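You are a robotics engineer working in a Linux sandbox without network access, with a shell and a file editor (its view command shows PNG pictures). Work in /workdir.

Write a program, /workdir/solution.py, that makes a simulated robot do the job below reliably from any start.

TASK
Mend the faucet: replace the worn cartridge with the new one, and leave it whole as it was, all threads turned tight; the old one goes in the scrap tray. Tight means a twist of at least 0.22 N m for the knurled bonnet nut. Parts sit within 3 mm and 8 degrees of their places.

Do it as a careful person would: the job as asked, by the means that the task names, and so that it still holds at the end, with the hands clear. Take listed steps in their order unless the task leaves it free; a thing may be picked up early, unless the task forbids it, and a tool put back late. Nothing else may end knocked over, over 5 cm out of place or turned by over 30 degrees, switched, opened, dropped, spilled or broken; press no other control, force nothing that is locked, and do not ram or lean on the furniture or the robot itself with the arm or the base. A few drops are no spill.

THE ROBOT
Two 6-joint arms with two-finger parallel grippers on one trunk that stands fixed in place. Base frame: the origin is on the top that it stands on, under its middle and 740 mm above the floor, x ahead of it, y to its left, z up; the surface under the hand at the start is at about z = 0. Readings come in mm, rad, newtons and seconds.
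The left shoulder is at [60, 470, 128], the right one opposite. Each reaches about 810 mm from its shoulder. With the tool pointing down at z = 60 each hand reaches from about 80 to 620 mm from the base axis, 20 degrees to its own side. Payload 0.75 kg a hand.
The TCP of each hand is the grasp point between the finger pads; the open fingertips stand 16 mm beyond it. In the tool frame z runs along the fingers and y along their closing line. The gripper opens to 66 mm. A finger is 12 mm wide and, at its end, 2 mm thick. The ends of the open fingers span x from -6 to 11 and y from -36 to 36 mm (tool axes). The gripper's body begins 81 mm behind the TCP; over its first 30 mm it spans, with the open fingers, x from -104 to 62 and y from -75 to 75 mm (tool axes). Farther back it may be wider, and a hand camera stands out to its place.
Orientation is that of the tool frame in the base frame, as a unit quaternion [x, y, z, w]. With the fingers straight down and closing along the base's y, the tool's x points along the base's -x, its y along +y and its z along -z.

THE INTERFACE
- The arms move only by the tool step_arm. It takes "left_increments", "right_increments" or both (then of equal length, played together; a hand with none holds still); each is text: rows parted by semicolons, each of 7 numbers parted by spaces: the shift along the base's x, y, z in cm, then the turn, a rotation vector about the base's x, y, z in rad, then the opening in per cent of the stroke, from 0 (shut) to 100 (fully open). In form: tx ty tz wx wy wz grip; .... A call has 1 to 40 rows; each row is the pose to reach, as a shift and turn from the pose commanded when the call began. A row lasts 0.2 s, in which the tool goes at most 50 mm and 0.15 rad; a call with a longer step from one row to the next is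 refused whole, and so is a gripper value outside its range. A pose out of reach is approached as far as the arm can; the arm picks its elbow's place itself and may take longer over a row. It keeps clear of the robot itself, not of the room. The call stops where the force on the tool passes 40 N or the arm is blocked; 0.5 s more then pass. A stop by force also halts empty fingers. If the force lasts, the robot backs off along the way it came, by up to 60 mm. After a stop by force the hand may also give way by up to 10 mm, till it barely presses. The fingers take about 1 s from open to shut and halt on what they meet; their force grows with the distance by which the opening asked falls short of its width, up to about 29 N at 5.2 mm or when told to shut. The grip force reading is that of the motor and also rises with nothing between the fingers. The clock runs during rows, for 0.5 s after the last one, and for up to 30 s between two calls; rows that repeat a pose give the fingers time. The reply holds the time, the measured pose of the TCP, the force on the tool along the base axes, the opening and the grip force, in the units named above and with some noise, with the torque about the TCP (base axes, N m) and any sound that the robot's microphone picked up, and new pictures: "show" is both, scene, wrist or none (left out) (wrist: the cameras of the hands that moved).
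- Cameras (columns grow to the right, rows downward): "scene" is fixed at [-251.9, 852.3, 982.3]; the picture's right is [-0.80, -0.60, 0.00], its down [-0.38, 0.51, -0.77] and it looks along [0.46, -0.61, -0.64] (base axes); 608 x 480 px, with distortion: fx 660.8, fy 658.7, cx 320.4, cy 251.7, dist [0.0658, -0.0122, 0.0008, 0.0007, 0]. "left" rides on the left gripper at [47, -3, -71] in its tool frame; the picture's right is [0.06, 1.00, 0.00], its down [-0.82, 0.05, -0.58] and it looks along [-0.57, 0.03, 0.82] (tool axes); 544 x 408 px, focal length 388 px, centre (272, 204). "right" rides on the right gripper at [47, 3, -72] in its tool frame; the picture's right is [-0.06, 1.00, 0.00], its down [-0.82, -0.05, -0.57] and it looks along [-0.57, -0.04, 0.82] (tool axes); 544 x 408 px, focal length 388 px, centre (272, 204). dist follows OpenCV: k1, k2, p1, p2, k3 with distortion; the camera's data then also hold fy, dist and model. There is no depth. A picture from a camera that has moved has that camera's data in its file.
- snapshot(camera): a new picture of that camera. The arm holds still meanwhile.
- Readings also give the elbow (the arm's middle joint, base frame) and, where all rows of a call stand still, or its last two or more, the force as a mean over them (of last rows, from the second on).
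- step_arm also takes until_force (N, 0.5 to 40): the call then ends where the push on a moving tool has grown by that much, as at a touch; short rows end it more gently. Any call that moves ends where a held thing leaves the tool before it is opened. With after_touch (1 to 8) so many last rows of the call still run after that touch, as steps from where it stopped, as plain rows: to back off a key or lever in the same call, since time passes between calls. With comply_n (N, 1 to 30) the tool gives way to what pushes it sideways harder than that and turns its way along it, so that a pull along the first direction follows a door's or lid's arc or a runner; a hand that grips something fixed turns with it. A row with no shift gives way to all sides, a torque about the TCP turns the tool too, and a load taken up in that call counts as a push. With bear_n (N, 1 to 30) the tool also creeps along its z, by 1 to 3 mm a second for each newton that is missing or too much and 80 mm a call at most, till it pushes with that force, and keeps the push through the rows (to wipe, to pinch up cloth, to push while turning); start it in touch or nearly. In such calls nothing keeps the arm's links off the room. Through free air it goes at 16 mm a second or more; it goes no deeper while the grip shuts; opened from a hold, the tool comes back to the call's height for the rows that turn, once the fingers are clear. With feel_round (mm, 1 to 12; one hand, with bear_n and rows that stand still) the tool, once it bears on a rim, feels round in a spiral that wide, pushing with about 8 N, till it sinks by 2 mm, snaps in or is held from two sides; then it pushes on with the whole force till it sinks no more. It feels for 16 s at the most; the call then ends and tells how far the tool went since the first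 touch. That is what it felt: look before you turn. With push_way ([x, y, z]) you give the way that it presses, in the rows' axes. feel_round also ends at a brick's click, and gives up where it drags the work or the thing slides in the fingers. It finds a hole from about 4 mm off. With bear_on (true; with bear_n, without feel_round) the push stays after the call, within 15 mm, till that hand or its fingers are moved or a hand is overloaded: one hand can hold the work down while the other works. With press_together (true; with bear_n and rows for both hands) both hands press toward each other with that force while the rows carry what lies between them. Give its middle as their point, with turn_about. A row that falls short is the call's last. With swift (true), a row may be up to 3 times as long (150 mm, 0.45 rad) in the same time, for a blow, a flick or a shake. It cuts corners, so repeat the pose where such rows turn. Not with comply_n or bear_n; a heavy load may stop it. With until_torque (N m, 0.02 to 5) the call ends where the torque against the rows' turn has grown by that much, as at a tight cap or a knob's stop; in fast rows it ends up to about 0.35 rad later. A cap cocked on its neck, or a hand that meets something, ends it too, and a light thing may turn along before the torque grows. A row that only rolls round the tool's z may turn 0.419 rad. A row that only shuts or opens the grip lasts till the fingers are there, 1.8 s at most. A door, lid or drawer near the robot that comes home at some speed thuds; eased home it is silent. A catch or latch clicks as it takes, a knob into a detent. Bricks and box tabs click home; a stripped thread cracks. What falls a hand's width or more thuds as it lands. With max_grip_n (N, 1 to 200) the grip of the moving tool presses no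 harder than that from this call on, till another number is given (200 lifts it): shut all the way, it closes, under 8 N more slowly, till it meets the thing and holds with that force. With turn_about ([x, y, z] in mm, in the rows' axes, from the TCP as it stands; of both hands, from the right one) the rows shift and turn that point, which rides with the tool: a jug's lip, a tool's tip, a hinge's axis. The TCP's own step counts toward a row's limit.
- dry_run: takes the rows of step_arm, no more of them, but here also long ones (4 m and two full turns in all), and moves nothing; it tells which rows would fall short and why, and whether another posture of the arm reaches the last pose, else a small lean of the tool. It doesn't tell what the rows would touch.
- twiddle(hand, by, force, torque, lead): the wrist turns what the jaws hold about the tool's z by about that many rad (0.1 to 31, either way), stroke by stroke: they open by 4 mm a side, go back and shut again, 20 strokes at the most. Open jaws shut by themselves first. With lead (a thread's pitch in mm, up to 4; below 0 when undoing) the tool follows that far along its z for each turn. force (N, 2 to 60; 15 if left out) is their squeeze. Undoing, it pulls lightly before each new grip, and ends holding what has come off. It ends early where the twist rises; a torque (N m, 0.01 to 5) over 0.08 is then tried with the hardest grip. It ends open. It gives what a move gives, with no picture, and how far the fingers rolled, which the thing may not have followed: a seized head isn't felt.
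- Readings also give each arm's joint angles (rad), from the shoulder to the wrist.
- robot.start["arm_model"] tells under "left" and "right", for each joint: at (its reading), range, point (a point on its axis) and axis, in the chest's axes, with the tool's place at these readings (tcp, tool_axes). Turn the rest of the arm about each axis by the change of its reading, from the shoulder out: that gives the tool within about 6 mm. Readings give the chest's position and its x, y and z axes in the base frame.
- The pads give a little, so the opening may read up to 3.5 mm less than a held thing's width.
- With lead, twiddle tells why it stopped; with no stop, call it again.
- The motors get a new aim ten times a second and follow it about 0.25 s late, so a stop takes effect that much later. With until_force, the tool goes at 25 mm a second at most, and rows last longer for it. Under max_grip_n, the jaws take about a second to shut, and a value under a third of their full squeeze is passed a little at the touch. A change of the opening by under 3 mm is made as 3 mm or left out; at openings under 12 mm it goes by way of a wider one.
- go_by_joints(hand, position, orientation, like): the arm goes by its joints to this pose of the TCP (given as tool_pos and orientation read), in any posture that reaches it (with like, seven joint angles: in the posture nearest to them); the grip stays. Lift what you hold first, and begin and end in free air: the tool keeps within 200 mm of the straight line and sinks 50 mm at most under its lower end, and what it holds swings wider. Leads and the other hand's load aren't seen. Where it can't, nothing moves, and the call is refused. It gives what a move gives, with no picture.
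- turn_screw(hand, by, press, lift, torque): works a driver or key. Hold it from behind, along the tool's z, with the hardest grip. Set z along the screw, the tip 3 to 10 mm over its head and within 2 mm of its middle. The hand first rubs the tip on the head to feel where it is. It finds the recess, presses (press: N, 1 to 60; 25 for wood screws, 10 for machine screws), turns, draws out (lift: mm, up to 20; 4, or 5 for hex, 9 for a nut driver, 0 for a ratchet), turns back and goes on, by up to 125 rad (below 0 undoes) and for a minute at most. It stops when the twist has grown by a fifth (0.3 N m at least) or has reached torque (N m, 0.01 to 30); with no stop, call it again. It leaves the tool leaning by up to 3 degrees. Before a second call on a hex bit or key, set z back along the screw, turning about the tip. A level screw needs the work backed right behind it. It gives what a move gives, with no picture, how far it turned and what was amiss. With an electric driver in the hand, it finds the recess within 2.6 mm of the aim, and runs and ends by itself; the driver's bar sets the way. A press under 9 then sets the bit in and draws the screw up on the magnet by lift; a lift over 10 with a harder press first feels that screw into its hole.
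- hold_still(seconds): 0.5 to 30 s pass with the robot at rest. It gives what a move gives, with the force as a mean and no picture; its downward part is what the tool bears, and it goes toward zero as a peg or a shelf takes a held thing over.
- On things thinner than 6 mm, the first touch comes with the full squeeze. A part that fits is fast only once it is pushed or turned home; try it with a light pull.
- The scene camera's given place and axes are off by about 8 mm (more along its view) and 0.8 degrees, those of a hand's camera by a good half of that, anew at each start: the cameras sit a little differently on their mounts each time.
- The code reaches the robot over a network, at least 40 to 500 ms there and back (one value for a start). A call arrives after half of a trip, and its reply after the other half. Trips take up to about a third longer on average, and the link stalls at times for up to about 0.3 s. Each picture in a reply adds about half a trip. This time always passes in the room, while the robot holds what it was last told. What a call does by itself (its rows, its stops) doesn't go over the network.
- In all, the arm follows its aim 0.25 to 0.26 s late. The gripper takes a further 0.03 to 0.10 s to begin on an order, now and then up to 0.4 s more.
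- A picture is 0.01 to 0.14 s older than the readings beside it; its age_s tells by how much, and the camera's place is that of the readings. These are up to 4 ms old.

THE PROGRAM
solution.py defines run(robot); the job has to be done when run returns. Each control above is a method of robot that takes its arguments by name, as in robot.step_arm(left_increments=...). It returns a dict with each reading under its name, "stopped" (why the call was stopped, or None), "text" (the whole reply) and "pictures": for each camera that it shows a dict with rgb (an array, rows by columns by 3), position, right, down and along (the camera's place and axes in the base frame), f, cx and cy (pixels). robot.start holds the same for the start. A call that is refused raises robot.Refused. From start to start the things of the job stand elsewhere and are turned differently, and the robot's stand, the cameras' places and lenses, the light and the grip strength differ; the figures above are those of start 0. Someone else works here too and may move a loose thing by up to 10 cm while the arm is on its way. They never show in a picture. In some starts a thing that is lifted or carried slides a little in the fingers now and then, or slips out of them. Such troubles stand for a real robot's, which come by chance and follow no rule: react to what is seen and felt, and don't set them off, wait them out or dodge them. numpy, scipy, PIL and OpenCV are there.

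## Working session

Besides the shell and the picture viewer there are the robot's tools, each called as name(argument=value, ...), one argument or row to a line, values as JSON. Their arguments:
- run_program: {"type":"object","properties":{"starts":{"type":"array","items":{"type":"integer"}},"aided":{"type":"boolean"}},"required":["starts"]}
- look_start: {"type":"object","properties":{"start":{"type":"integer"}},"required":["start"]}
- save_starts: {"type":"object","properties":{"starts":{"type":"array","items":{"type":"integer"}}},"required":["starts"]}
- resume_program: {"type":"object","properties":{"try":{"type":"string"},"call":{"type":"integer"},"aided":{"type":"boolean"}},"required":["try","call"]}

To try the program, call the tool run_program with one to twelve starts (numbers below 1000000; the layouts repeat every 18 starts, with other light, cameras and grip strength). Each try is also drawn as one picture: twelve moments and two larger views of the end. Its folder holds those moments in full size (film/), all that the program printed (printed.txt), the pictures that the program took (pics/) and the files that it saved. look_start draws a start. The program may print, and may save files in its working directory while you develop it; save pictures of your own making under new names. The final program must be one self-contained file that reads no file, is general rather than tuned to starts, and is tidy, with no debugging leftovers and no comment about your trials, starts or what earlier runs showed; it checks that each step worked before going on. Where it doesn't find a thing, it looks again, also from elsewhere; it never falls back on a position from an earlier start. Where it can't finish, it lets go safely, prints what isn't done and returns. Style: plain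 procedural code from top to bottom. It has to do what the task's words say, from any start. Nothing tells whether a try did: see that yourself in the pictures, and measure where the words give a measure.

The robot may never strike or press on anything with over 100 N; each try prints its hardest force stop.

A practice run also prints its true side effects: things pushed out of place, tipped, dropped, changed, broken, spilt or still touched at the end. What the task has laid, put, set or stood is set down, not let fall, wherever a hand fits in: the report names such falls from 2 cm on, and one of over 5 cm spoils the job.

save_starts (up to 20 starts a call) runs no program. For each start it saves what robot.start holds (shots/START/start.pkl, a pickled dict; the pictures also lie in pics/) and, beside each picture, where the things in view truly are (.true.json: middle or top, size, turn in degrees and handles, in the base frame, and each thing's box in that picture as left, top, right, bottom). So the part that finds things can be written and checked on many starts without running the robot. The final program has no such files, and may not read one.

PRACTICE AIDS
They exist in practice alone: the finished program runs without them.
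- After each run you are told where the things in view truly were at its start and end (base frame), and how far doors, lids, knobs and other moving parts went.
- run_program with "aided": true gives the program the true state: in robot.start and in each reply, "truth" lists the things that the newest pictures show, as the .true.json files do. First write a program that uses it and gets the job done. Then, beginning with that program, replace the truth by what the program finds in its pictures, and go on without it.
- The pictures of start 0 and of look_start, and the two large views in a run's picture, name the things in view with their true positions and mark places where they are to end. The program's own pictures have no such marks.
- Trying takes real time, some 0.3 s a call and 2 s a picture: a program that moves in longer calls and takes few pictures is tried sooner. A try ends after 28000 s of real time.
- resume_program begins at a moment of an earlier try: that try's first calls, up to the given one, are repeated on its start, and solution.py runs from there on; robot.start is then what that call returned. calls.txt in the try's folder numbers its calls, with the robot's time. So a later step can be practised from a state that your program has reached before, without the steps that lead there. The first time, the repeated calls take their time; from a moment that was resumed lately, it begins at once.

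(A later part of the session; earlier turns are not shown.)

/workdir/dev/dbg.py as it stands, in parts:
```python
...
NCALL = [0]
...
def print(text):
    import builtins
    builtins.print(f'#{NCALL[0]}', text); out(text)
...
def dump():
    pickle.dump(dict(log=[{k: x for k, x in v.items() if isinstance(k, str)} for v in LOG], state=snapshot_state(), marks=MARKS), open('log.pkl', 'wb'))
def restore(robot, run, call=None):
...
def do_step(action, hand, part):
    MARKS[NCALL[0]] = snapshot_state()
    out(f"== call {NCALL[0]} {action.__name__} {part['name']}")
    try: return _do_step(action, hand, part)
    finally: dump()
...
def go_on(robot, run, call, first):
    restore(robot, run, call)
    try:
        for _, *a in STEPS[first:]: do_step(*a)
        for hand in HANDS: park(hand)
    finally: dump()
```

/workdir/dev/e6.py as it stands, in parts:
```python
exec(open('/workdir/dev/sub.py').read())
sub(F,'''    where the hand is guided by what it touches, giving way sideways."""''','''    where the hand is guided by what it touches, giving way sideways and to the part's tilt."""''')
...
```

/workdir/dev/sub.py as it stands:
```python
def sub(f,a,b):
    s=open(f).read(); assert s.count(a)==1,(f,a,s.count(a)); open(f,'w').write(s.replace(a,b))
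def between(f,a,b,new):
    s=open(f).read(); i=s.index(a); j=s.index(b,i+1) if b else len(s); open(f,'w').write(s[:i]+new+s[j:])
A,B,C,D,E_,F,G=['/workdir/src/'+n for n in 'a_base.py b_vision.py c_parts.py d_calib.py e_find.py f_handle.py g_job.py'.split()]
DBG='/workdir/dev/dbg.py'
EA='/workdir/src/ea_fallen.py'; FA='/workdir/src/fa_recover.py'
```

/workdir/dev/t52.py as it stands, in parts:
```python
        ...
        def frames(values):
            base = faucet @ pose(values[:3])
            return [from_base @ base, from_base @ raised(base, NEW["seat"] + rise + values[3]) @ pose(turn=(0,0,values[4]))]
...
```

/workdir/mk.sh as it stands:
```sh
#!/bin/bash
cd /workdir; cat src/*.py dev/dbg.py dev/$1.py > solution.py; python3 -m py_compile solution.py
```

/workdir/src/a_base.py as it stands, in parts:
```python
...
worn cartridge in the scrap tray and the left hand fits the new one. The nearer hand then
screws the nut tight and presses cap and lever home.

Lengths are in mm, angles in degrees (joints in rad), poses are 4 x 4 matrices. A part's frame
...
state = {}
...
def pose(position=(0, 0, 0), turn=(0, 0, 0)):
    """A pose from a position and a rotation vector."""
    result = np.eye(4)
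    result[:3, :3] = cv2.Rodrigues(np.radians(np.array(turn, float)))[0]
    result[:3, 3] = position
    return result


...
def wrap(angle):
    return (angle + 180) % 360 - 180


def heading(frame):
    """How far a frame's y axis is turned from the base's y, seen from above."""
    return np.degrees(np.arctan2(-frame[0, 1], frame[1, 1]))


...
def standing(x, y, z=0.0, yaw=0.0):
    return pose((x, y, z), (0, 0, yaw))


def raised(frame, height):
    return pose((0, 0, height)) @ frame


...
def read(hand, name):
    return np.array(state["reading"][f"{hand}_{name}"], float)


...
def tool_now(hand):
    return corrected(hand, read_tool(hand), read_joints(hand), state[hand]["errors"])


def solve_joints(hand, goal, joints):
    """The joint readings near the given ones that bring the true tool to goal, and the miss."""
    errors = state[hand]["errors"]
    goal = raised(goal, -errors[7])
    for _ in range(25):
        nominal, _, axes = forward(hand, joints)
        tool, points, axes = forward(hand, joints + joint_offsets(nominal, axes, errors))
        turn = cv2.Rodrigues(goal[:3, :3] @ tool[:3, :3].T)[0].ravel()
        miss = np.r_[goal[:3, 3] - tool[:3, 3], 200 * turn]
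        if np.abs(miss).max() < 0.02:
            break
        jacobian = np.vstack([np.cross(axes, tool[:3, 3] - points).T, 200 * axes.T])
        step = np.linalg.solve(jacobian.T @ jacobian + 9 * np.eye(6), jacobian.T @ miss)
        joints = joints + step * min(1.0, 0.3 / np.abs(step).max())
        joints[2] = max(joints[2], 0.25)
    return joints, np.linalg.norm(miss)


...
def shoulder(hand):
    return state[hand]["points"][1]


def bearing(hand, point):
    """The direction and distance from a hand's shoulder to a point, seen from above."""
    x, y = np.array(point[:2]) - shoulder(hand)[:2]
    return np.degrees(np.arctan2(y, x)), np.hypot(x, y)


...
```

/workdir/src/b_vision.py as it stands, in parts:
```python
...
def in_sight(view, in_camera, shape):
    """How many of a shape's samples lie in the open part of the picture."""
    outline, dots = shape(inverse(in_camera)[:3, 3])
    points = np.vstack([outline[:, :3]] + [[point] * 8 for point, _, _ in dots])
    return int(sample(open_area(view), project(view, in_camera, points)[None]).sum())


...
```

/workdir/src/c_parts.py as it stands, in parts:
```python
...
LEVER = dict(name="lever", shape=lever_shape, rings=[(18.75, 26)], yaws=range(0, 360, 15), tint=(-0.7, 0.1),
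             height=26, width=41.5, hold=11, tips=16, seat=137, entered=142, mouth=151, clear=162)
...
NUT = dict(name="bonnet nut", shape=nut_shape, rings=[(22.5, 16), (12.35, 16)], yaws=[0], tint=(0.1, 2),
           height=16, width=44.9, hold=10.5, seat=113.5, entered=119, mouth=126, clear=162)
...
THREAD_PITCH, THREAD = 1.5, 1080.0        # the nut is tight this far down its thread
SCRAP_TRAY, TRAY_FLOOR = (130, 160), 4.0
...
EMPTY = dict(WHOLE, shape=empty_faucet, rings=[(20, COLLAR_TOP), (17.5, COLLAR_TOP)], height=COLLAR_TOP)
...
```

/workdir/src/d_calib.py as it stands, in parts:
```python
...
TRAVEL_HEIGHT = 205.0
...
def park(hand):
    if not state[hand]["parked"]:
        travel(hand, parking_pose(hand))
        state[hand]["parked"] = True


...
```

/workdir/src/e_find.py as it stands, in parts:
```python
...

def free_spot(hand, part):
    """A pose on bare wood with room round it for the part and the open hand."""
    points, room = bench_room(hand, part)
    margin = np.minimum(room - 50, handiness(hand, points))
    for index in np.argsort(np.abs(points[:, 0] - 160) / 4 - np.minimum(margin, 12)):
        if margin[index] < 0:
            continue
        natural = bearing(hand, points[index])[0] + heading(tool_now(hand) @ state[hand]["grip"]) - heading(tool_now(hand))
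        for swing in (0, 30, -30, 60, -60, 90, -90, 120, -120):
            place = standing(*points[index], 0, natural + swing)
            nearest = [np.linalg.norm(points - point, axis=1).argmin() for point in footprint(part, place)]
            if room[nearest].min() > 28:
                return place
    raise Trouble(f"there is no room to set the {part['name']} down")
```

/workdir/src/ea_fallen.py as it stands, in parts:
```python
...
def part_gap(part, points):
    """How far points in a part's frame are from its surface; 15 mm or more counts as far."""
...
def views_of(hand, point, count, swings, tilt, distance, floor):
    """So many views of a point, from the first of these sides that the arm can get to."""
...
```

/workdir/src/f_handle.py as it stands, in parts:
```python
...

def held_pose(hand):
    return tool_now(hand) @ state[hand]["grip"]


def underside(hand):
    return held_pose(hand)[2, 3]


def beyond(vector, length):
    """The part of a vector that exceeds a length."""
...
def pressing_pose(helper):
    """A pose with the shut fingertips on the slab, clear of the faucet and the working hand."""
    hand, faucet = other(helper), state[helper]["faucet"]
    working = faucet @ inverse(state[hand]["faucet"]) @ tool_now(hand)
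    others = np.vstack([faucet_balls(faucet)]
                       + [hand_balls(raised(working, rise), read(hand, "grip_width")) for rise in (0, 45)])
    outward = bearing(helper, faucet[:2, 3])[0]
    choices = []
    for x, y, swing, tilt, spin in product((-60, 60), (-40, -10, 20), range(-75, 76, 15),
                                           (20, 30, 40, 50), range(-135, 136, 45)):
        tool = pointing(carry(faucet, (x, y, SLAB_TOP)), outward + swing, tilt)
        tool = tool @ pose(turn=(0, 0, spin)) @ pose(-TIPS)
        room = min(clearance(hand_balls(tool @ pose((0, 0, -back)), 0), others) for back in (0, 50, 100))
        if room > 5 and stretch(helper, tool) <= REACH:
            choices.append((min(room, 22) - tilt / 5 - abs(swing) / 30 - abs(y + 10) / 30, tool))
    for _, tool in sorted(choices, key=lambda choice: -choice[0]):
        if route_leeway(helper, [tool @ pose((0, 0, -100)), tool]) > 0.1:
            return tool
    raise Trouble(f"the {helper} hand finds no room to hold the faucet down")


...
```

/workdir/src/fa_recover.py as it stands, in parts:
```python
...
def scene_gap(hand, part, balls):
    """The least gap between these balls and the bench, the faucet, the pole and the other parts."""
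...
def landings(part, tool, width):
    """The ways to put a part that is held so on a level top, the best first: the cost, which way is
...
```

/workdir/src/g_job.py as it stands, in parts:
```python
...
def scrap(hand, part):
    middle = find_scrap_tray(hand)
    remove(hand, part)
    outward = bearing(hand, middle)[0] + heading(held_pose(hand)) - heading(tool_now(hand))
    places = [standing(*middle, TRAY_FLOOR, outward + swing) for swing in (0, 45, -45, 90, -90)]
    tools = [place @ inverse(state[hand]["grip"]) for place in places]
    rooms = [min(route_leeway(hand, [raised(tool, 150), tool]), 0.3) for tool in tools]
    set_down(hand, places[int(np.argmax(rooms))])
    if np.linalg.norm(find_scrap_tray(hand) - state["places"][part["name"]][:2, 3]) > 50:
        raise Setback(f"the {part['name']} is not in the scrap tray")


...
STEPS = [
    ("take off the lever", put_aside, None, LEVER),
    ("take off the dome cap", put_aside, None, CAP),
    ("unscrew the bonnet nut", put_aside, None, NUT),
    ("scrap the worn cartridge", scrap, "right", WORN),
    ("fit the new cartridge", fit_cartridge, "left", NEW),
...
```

resume_program(
  try="047_start1013",
  call=219,
  aided=true,
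)

```text
start 1013: the program ran to its end; ended at 944 s after 397 calls; force stops 0; side effects: none; picture: runs/048_start1013/film.png
truly, at the start (base frame, mm): faucet middle [310.0, 14.0, 59.0], turned -24.0 degrees; new cartridge middle [312.0, 249.0, 37.0], turned -87.0 degrees; chrome dome cap middle [324.0, 46.0, 121.0], turned -24.0 degrees; chrome lever handle middle [309.0, 11.0, 150.0], turned -24.0 degrees; scrap tray top [297.0, -291.0, 4.0], turned -109.0 degrees; white parts tray middle [350.0, 240.0, 8.0], turned -114.0 degrees; faucet leaflet middle [565.0, 139.0, 133.0], turned -93.0 degrees; scrap tray middle [297.0, -291.0, 15.0], turned -109.0 degrees
truly, at the end (base frame, mm): faucet middle [310.0, 13.0, 59.0], turned -25.0 degrees; chrome dome cap middle [325.0, 45.0, 121.0], turned -26.0 degrees; chrome lever handle middle [308.0, 11.0, 150.0], turned -26.0 degrees; worn cartridge middle [300.0, -289.0, 37.0], turned -51.0 degrees; scrap tray top [297.0, -291.0, 4.0], turned -109.0 degrees; scrap tray middle [297.0, -291.0, 15.0], turned -109.0 degrees; orange crew t-shirt middle [507.0, -467.0, 44.0], its own corners (two of the hem, then the upper outer ends) [[413.0, -475.0, 3.0], [517.0, -449.0, 2.0], [426.0, -596.0, 12.0], [438.0, -408.0, 1.0]], the middle of its top edge [617.0, -499.0, 5.0], 12% lying open; white parts tray middle [346.0, 242.0, 8.0], turned -114.0 degrees
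```

```bash
cd /workdir && grep '^\*\*' runs/048_start1013/trace.txt | cut -c1-170 | head -50
```

```text
** == call 219 scrap worn cartridge
**   find_scrap_tray #223 [ 308. -292.] looks 1
**   locate #226 OPENED [333.1  46.    0.8] yaw -24.0 moved [-1.2  0.9 -1. ] tilt 16 looks 1
**   fit_upright #230 OPENED 0.80 moved [ 0.7  0.8 -0.8]
**   pull #252 False 5 steps Fz -17..-6 side 11
**   hold_down #265  l t=433.5 p=[280.2  85.   54.1] yaw=82.6 z=[ 17.1 -27.3] F=[-3.7, 8.2, 24.4] T=[0.02, -0.02, 0.03] w=0.0 10 steps Fz 1..24 side 9
**   pull #276 True 11 steps Fz -25..-2 side 8
**   check_grip #287 0.87 [  5.6  -0.4 -56.8] yaw -82.2 lean [-4.   0.3]
**   set_down #304 [ 307.6 -292.     4. ] yaw -50.3 4 steps Fz 2..10 side 1
**   find_scrap_tray #307 [ 307. -292.] looks 1
** == call 307 fit_cartridge new cartridge
**   locate #313 EMPTY [328.   41.9   1.2] yaw -25.2 moved [ 2.  -2.5  0.5] tilt 0 looks 1
**   locate #317 new cartridge [318.6 246.2   4.4] yaw 92.1 moved [-0.6  1.   2.1] tilt 0 looks 1
**   locate #321 new cartridge [317.4 246.5   5.3] yaw -87.2 moved [-1.1  0.3  0.9] tilt 0 looks 1
**   fit_upright #324 new cartridge 0.85 moved [-0.1 -0.5 -0.1]
**   check_grip #332 0.74 [ -2.4   0.1 -56.1] yaw 33.8 lean [0.7 0.1]
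**   feel_in #342 True 5 steps Fz 2..2 side 12 u=[328.2  41.7 111.1]
**   feel_in #373 False 31 steps Fz 2..31 side 10 u=[329.9  38.9  82.1]
**   check_grip #374 0.83 [ -0.8   0.4 -52.4] yaw 33.6 lean [-1.3 -0.3]
** == call 379 screw_on bonnet nut
**   locate #381 OPENED [327.8  41.8   1.5] yaw -25.1 moved [-0.1 -0.1  0.2] tilt 0 looks 1
**   locate #385 bonnet nut [219.4 235.6   2.2] yaw -142.5 l moved [-0.6  0.7  2.2] tilt 0 looks 1
**   fit_upright #390 bonnet nut 0.98 moved [ 0.5 -0.6 -0.1]
**   check_grip #399 0.98 [  0.5   0.2 -18.5] yaw 33.5 lean [ 0.7 -0.2]
**   feel_in #411 True 6 steps Fz -0..2 side 10 u=[328.1  41.6 119.1]
**   feel_in #420 False 9 steps Fz 1..10 side 7 u=[328.3  41.4 115. ]
**   feel_in #424 False 3 steps Fz 6..13 side 6 u=[328.1  41.4 114.6]
**   feel_in #426 False 1 steps Fz 11..11 side 1 u=[327.7  41.6 114.1]
**   turn_nut #436 721 T=0.12 F=[ 3.6 -5.6  4.8]
**   turn_nut #443 433 T=0.12 F=[ 4.1 -9.9  2.5]
**   turn_nut #449 144 T=0.13 F=[ 3.5 -8.6  3.3]
**       #455 roll<turn_nut<tighten_nut<screw_on<p stopped in row 20 (left hand): the torque grew by the amount..e grew by the amount asked; the commanded pose is now the
**   turn_nut #455 8 T=-0.22 F=[0.8 1.3 1.7]
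** == call 472 press_on dome cap
**   locate #474 OPENED [327.7  42.1   1.6] yaw -24.9 moved [-0.1  0.4  0.2] tilt 0 looks 1
**   locate #478 dome cap [159.6 300.7   3.3] yaw -25.9 moved [-0.9  0.4  3.3] tilt 0 looks 1
**   fit_upright #483 dome cap 0.86 moved [ 0.8 -0.3 -0.3]
**   check_grip #492 0.96 [ -0.9   0.1 -19.9] yaw 33.2 lean [-0.6 -0. ]
**   feel_in #514 True 10 steps Fz 0..2 side 9 u=[328.1  41.8 113.1]
**   feel_in #528 True 14 steps Fz 1..21 side 9 u=[329.2  40.1 104.6]
**       #549 creep<press_home<press_on<persist<do heard: snap..
** == call 555 press_on lever
**   locate #559 OPENED [327.8  41.5   1.3] yaw -24.9 moved [ 0.1 -0.6 -0.4] tilt 0 looks 1
**   locate #563 lever [159.5 131.1   0.7] yaw -163.6 l moved [-0.5  0.7  0.7] tilt 0 looks 1
**   fit_upright #568 lever 0.87 moved [ 0.3 -0.6 -0.2]
**   check_grip #578 0.86 [ -1.2   0.1 -20.3] yaw -88.2 lean [-0.4  0. ]
**   feel_in #597 True 7 steps Fz -1..8 side 8 u=[327.8  42.  143. ]
**       #609 creep<feel_in<press_on<persist<do_st heard: snap..
**   feel_in #609 True 12 steps Fz 2..23 side 8 u=[328.3  42.9 136.7]
```

```bash
cd /workdir && cat > dev/rec4.py <<'EOF'
def run(robot):
    restore(robot, '047_start1013', 219); NCALL[0] = 285
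    state['places']['worn cartridge'] = standing(334.4, 40.2, 122.6, -24); state['astray']['worn cartridge'] = np.array([334.4, 40.2, 122.6]); state['stage'] = EMPTY
    state['left']['parked'] = True; state['right']['parked'] = False
    try:
        do_step(*STEPS[3][1:]); park('right')
    finally: dump()
EOF
./mk.sh rec4
```

```text
(no output)
```

resume_program(
  try="047_start1013",
  call=285,
  aided=true,
)

```text
start 1013: the program ran to its end; ended at 721 s after 141 calls; force stops 0; side effects: none; picture: runs/049_start1013/film.png
truly, at the start (base frame, mm): faucet middle [310.0, 14.0, 59.0], turned -24.0 degrees; new cartridge middle [312.0, 249.0, 37.0], turned -87.0 degrees; chrome dome cap middle [324.0, 46.0, 121.0], turned -24.0 degrees; chrome lever handle middle [309.0, 11.0, 150.0], turned -24.0 degrees; scrap tray top [297.0, -291.0, 4.0], turned -109.0 degrees; white parts tray middle [350.0, 240.0, 8.0], turned -114.0 degrees; faucet leaflet middle [565.0, 139.0, 133.0], turned -93.0 degrees; scrap tray middle [297.0, -291.0, 15.0], turned -109.0 degrees
truly, at the end (base frame, mm): faucet middle [311.0, 10.0, 59.0], turned -27.0 degrees; new cartridge middle [312.0, 249.0, 37.0], turned -87.0 degrees; knurled bonnet nut middle [215.0, 237.0, 8.0], turned -87.0 degrees; chrome dome cap middle [155.0, 302.0, 14.0], turned -26.0 degrees; chrome lever handle middle [145.0, 169.0, 13.0], turned -163.0 degrees; worn cartridge middle [299.0, -288.0, 37.0], turned -47.0 degrees; scrap tray top [297.0, -291.0, 4.0], turned -109.0 degrees; scrap tray middle [297.0, -291.0, 15.0], turned -109.0 degrees; orange crew t-shirt middle [507.0, -467.0, 44.0], its own corners (two of the hem, then the upper outer ends) [[413.0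, -475.0, 3.0], [517.0, -449.0, 2.0], [426.0, -596.0, 12.0], [438.0, -408.0, 1.0]], the middle of its top edge [617.0, -499.0, 5.0], 12% lying open; white parts tray middle [350.0, 240.0, 8.0], turned -114.0 degrees
```

```bash
cd /workdir && grep '^\*\*' runs/049_start1013/trace.txt | cut -c1-190 | head -50
```

```text
** == call 285 scrap worn cartridge
**   exact_place #300 [334.  45. 133.] score 0.17 [334.  41. 128.] up 2 low 94 | worn cartridge [324.0, 42.0, 126.0] yaw -22.0 tilt 3 z [92.0, 160.0]
**   plan_grip #300 right at [ 0.  0. 46.] w 23 tilt 17 yline 0.00 x 0.29
**   pull #320 False 5 steps Fz -14..-5 side 7
**   hold_down #333  l t=559.7 p=[265.2  56.7  54.5] yaw=112.0 z=[ 26.4 -15.7] F=[-5.1, 6.7, 24.4] T=[0.14, 0.0, 0.09] w=0.0 8 steps Fz 2..24 side 8
**   pull #345 True 12 steps Fz -22..-5 side 12
**   take_fallen #353  r t=592.3 p=[334.5  37.1 194.1] yaw=-83.7 z=[-0.4 17.1] u=[335.4  41.6 141.1] F=[0.2, 2.0, -0.8] T=[-0.02, 0.01, 0.06] w=21.7 
**   check_grip #354 0.78 [ 10.7  -0.5 -52.3] yaw 70.9 lean [-13.8   0.7]
**   plan_landing #354 [ 118. -199.    1.] up 4 tilt 10
**   check_grip #359 0.78 [ 10.7  -0.7 -52.1] yaw 72.9 lean [-13.8   1. ]
**   set_down #370 [ 117.8 -199.2    1.2] yaw -120.0 lea 3 steps Fz 1..11 side 1
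**   exact_place #385 [ 120. -200.   18.] score 0.25 [ 122. -199.   39.] up 0 low 5 | worn cartridge [113.0, -198.0, 33.0] yaw -133.0 tilt 0 z [0.0, 66.0]
**   find_scrap_tray #389 [ 307. -292.] looks 1
**   locate #392 worn cartridge [ 122.5 -198.9    3.8] yaw -128.9 l moved [ 0.8  0.7 -1.8] tilt 16 looks 1
**   locate #396 worn cartridge [ 122.4 -200.3    2.9] yaw -133.9 l moved [-0.2 -1.4 -0.9] tilt 16 looks 1
**   fit_upright #401 worn cartridge 0.76 moved [-0.1  0.1  0.3]
**   check_grip #409 0.87 [ -1.3  -0.5 -56.2] yaw -86.8 lean [0.5 0.4]
**   set_down #423 [ 307.1 -292.2    4. ] yaw -50.4 4 steps Fz 2..13 side 1
**   find_scrap_tray #425 [ 307. -293.] looks 1
```

```bash
cd /workdir && cat > dev/rec5.py <<'EOF'
_lf = locate_faucet
def locate_faucet(hand, yaw, tilt):
    return pose((1.6, 2.2, 0)) @ _lf(hand, yaw, tilt)
def run(robot):
    go_on(robot, '047_start1008', 480, 6)
EOF
./mk.sh rec5
```

```text
(no output)
```

resume_program(
  try="047_start1008",
  call=480,
  aided=true,
)

```text
start 1008: the program ran to its end; ended at 1007 s after 205 calls; force stops 0; side effects: none; picture: runs/050_start1008/film.png
truly, at the start (base frame, mm): faucet middle [343.0, 8.0, 59.0], turned -115.0 degrees; new cartridge middle [334.0, 314.0, 37.0], turned 119.0 degrees; chrome dome cap middle [375.0, -7.0, 121.0], turned -115.0 degrees; chrome lever handle middle [341.0, 9.0, 150.0], turned -115.0 degrees; scrap tray top [330.0, -279.0, 4.0], turned -69.0 degrees; scrap tray middle [330.0, -279.0, 15.0], turned -69.0 degrees; white parts tray middle [327.0, 364.0, 8.0], turned -83.0 degrees; faucet leaflet middle [614.0, 259.0, 133.0], turned -91.0 degrees
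truly, at the end (base frame, mm): faucet middle [345.0, 5.0, 59.0], turned -117.0 degrees; new cartridge middle [375.0, -11.0, 118.0], turned -117.0 degrees; chrome dome cap middle [376.0, -11.0, 121.0], turned -118.0 degrees; chrome lever handle middle [343.0, 6.0, 150.0], turned -117.0 degrees; worn cartridge middle [330.0, -279.0, 37.0], turned -137.0 degrees; scrap tray top [330.0, -279.0, 4.0], turned -69.0 degrees; white parts tray middle [327.0, 364.0, 8.0], turned -83.0 degrees; scrap tray middle [330.0, -279.0, 15.0], turned -69.0 degrees; orange crew t-shirt middle [557.0, -368.0, 44.0], its own corners (two of the hem, then the upper outer ends) [[463.0, -375.0, 3.0], [567.0, -349.0, 2.0], [476.0, -496.0, 12.0], [488.0, -308.0, 1.0]], the middle of its top edge [667.0, -399.0, 5.0], 12% lying open; faucet leaflet middle [614.0, 259.0, 133.0], turned -91.0 degrees
```

```bash
cd /workdir && grep '^\*\*' runs/050_start1008/trace.txt | cut -c1-190 | head -70
```

```text
** == call 480 press_on dome cap
**   locate #482 OPENED [377.9 -12.2  -0.1] yaw -117.3 l moved [-0.  -1.1  0.6] tilt 6 looks 1
**   locate #486 dome cap [ 159.7 -129.4    1.3] yaw -98.3 l moved [0.5 0.1 1.3] tilt 6 looks 1
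**   fit_upright #492 dome cap 0.91 moved [-0.1  0.4  0.6]
**   check_grip #501 0.86 [ -0.3  -0.  -18.3] yaw -178.4 lean [-1.1 -0.7]
**   feel_in #546 True 32 steps Fz 1..15 side 11 u=[377.2 -13.2 110.7]
**       #555 creep<feel_in<press_on<persist<do_st heard: snap..
**   feel_in #555 True 9 steps Fz 7..19 side 7 u=[377.  -12.7 108.3]
** == call 560 press_on lever
**   locate #564 OPENED [377.7 -12.6   0.4] yaw -118.1 l moved [-0.2 -0.4  0.5] tilt 14 looks 1
**   locate #568 lever [ 161.  -230.1    1.6] yaw -49.9 moved [0.3 0.1 1.6] tilt 14 looks 1
**   fit_upright #573 lever 0.93 moved [ 0.3  0.6 -0.1]
**   check_grip #590 0.81 [ -0.3  -0.2 -19.1] yaw -127.5 lean [ 1.  -0.1]
**   feel_in #634 False 40 steps Fz -2..14 side 20 u=[377.8 -11.2 149. ]
**   pull #640 True 6 steps Fz -4..5 side 16
**   check_grip #643 0.78 [ -0.9   0.2 -18.7] yaw -120.3 lean [ 1.4 -0.3]
**   feel_in #667 True 11 steps Fz -3..7 side 14 u=[377.4 -11.8 142.3]
**       #679 creep<feel_in<press_on<persist<do_st heard: snap..
**   feel_in #679 True 12 steps Fz 2..16 side 13 u=[376.9 -11.9 137.6]
```

```bash
cd /workdir && awk 'length>120{print FILENAME":"FNR": "$0}' src/*.py; cat src/*.py > /tmp/clean.py; python3 -m pyflakes /tmp/clean.py 2>&1 | head; python3 - <<'EOF'
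import ast,re
src=open('/tmp/clean.py').read(); t=ast.parse(src)
names=[n.name for n in t.body if isinstance(n,(ast.FunctionDef,ast.ClassDef))]+[x.id for n in t.body if isinstance(n,ast.Assign) for tg in n.targets for x in ast.walk(tg) if isinstance(x,ast.Name)]
print('unused',[n for n in names if len(re.findall(r'\b'+n+r'\b',src))<2], 'dups',[n for n in set(names) if names.count(n)>1])
print(len(src.split('\n')))
EOF
```

```text
src/d_calib.py:135:     if sum(agreeing[:-1]) < 0.5 * sum(in_sight(view, frame, whole_faucet) for view, frame in zip(views, frames(values))):
src/e_find.py:179:         natural = bearing(hand, points[index])[0] + heading(tool_now(hand) @ state[hand]["grip"]) - heading(tool_now(hand))
src/ea_fallen.py:54:     table = [[-cv2.pointPolygonTest(polygon, (r, z), True) for r in np.arange(0, 45, 0.5)] for z in np.arange(-20, 90, 0.5)]
src/ea_fallen.py:188:     flat = [pose(turn=(0, 0, yaw)) @ pose(turn=(0, roll, 0)) for roll in (0, 180) for yaw in (yaws if part is LEVER else [0])]
src/ea_fallen.py:268:     return views_of(hand, point, 4, (80, 0, -80, 140, -140, 40, -40, 20, -20), -5, 180, TRAVEL_HEIGHT if cramped else 130)
src/f_handle.py:187:     yaws = [matching] * int(abs(wrap(matching - outward)) < 45) + [outward + swing for swing in (0, 30, -30, 60, -60, 90)]
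src/fa_recover.py:110:         room = min(part_gap(part, own[own[:, 3] == 0, :3]).min(), scene_gap(hand, part, np.vstack([balls, shut])) + 1.5, 4)
src/fa_recover.py:172:     for (cost, up, height), (rank, spot), yaw in product(landings(part, tool, width), enumerate(spots), range(0, 360, 20)):
src/g_job.py:11:     return raised(state[hand]["faucet"], NUT["seat"] - THREAD_PITCH * np.clip(THREAD - state["undone"], 0, THREAD) / 360)
python3.13: No module named pyflakes
unused [] dups ['NEW', 'PROFILES']
2292
```

```bash
cd /workdir && cat > /tmp/e3.py <<'EOF'
exec(open('/workdir/dev/sub.py').read())
sub(D,'''    if sum(agreeing[:-1]) < 0.5 * sum(in_sight(view, frame, whole_faucet) for view, frame in zip(views, frames(values))):
''','''    visible = sum(in_sight(view, frame, whole_faucet) for view, frame in zip(views, frames(values)))
    if sum(agreeing[:-1]) < 0.5 * visible:
''')
sub(E_,'''        natural = bearing(hand, points[index])[0] + heading(tool_now(hand) @ state[hand]["grip"]) - heading(tool_now(hand))
''','''        natural = easy_heading(hand, points[index])
''')
sub(E_,'''def free_spot(hand, part):''','''def easy_heading(hand, point):
    """How the held part is turned at a point when the hand faces away from its shoulder."""
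    return bearing(hand, point)[0] + heading(held_pose(hand)) - heading(tool_now(hand))


def free_spot(hand, part):''')
sub(G,'''    outward = bearing(hand, middle)[0] + heading(held_pose(hand)) - heading(tool_now(hand))
    places = [standing(*middle, TRAY_FLOOR, outward + swing) for swing in (0, 45, -45, 90, -90)]
''','''    places = [standing(*middle, TRAY_FLOOR, easy_heading(hand, middle) + swing) for swing in (0, 45, -45, 90, -90)]
''')
sub(F,'''def held_pose(hand):
    return tool_now(hand) @ state[hand]["grip"]


def underside(hand):
    return held_pose(hand)[2, 3]


''','')
sub(A,'''def solve_joints(''','''def held_pose(hand):
    return tool_now(hand) @ state[hand]["grip"]


def underside(hand):
    return held_pose(hand)[2, 3]


def solve_joints(''')
sub(EA,'''    table = [[-cv2.pointPolygonTest(polygon, (r, z), True) for r in np.arange(0, 45, 0.5)] for z in np.arange(-20, 90, 0.5)]
''','''    table = [[-cv2.pointPolygonTest(polygon, (r, z), True) for r in np.arange(0, 45, 0.5)]
             for z in np.arange(-20, 90, 0.5)]
''')
sub(EA,'''    flat = [pose(turn=(0, 0, yaw)) @ pose(turn=(0, roll, 0)) for roll in (0, 180) for yaw in (yaws if part is LEVER else [0])]
''','''    flat = [pose(turn=(0, 0, yaw)) @ pose(turn=(0, roll, 0))
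            for roll in (0, 180) for yaw in (yaws if part is LEVER else [0])]
''')
sub(EA,'''    return views_of(hand, point, 4, (80, 0, -80, 140, -140, 40, -40, 20, -20), -5, 180, TRAVEL_HEIGHT if cramped else 130)
''','''    swings = (80, 0, -80, 140, -140, 40, -40, 20, -20)
    return views_of(hand, point, 4, swings, -5, 180, TRAVEL_HEIGHT if cramped else 130)
''')
sub(F,'''    yaws = [matching] * int(abs(wrap(matching - outward)) < 45) + [outward + swing for swing in (0, 30, -30, 60, -60, 90)]
''','''    yaws = [outward + swing for swing in (0, 30, -30, 60, -60, 90)]
    if abs(wrap(matching - outward)) < 45:
        yaws.insert(0, matching)
''')
sub(FA,'''        room = min(part_gap(part, own[own[:, 3] == 0, :3]).min(), scene_gap(hand, part, np.vstack([balls, shut])) + 1.5, 4)
''','''        to_scene = scene_gap(hand, part, np.vstack([balls, shut]))
        room = min(part_gap(part, own[own[:, 3] == 0, :3]).min(), to_scene + 1.5, 4)
''')
sub(FA,'''    choices = []
    for (cost, up, height), (rank, spot), yaw in product(landings(part, tool, width), enumerate(spots), range(0, 360, 20)):
''','''    choices, ways = [], landings(part, tool, width)
    for (cost, up, height), (rank, spot), yaw in product(ways, enumerate(spots), range(0, 360, 20)):
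''')
sub(G,'''    return raised(state[hand]["faucet"], NUT["seat"] - THREAD_PITCH * np.clip(THREAD - state["undone"], 0, THREAD) / 360)
''','''    turns = np.clip(THREAD - state["undone"], 0, THREAD) / 360
    return raised(state[hand]["faucet"], NUT["seat"] - THREAD_PITCH * turns)
''')
sub(A,'''screws the nut tight and presses cap and lever home.
''','''screws the nut tight and presses cap and lever home. A part that slips out of the fingers is
looked for, picked up and stood on the bench, and its step is done afresh.
''')
EOF
python3 /tmp/e3.py; awk 'length>120{print FILENAME":"FNR": "$0}' src/*.py; for f in src/*.py; do echo "$f: $(head -3 $f | tr '\n' '|' | cut -c1-40) ... $(tail -3 $f | tr '\n' '|' | rev | cut -c1-30 | rev)"; done; ./mk.sh full
```

```text
src/a_base.py: """Replace the worn cartridge of a singl ... 
src/b_vision.py: # -------------------------------------- ... 
src/c_parts.py: # -------------------------------------- ... 
src/d_calib.py: # -------------------------------------- ... 
src/e_find.py: |# ------------------------------------- ... 
src/ea_fallen.py: ||# ------------------------------------ ... 
src/f_handle.py: ||# ------------------------------------ ... 
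src/fa_recover.py: ||# ------------------------------------ ... 
src/g_job.py: ||# ------------------------------------ ... 
bash: rev: command not found
bash: rev: command not found
bash: rev: command not found
bash: rev: command not found
bash: rev: command not found
bash: rev: command not found
bash: rev: command not found
bash: rev: command not found
bash: rev: command not found
bash: rev: command not found
bash: rev: command not found
bash: rev: command not found
bash: rev: command not found
bash: rev: command not found
bash: rev: command not found
bash: rev: command not found
bash: rev: command not found
bash: rev: command not found
```

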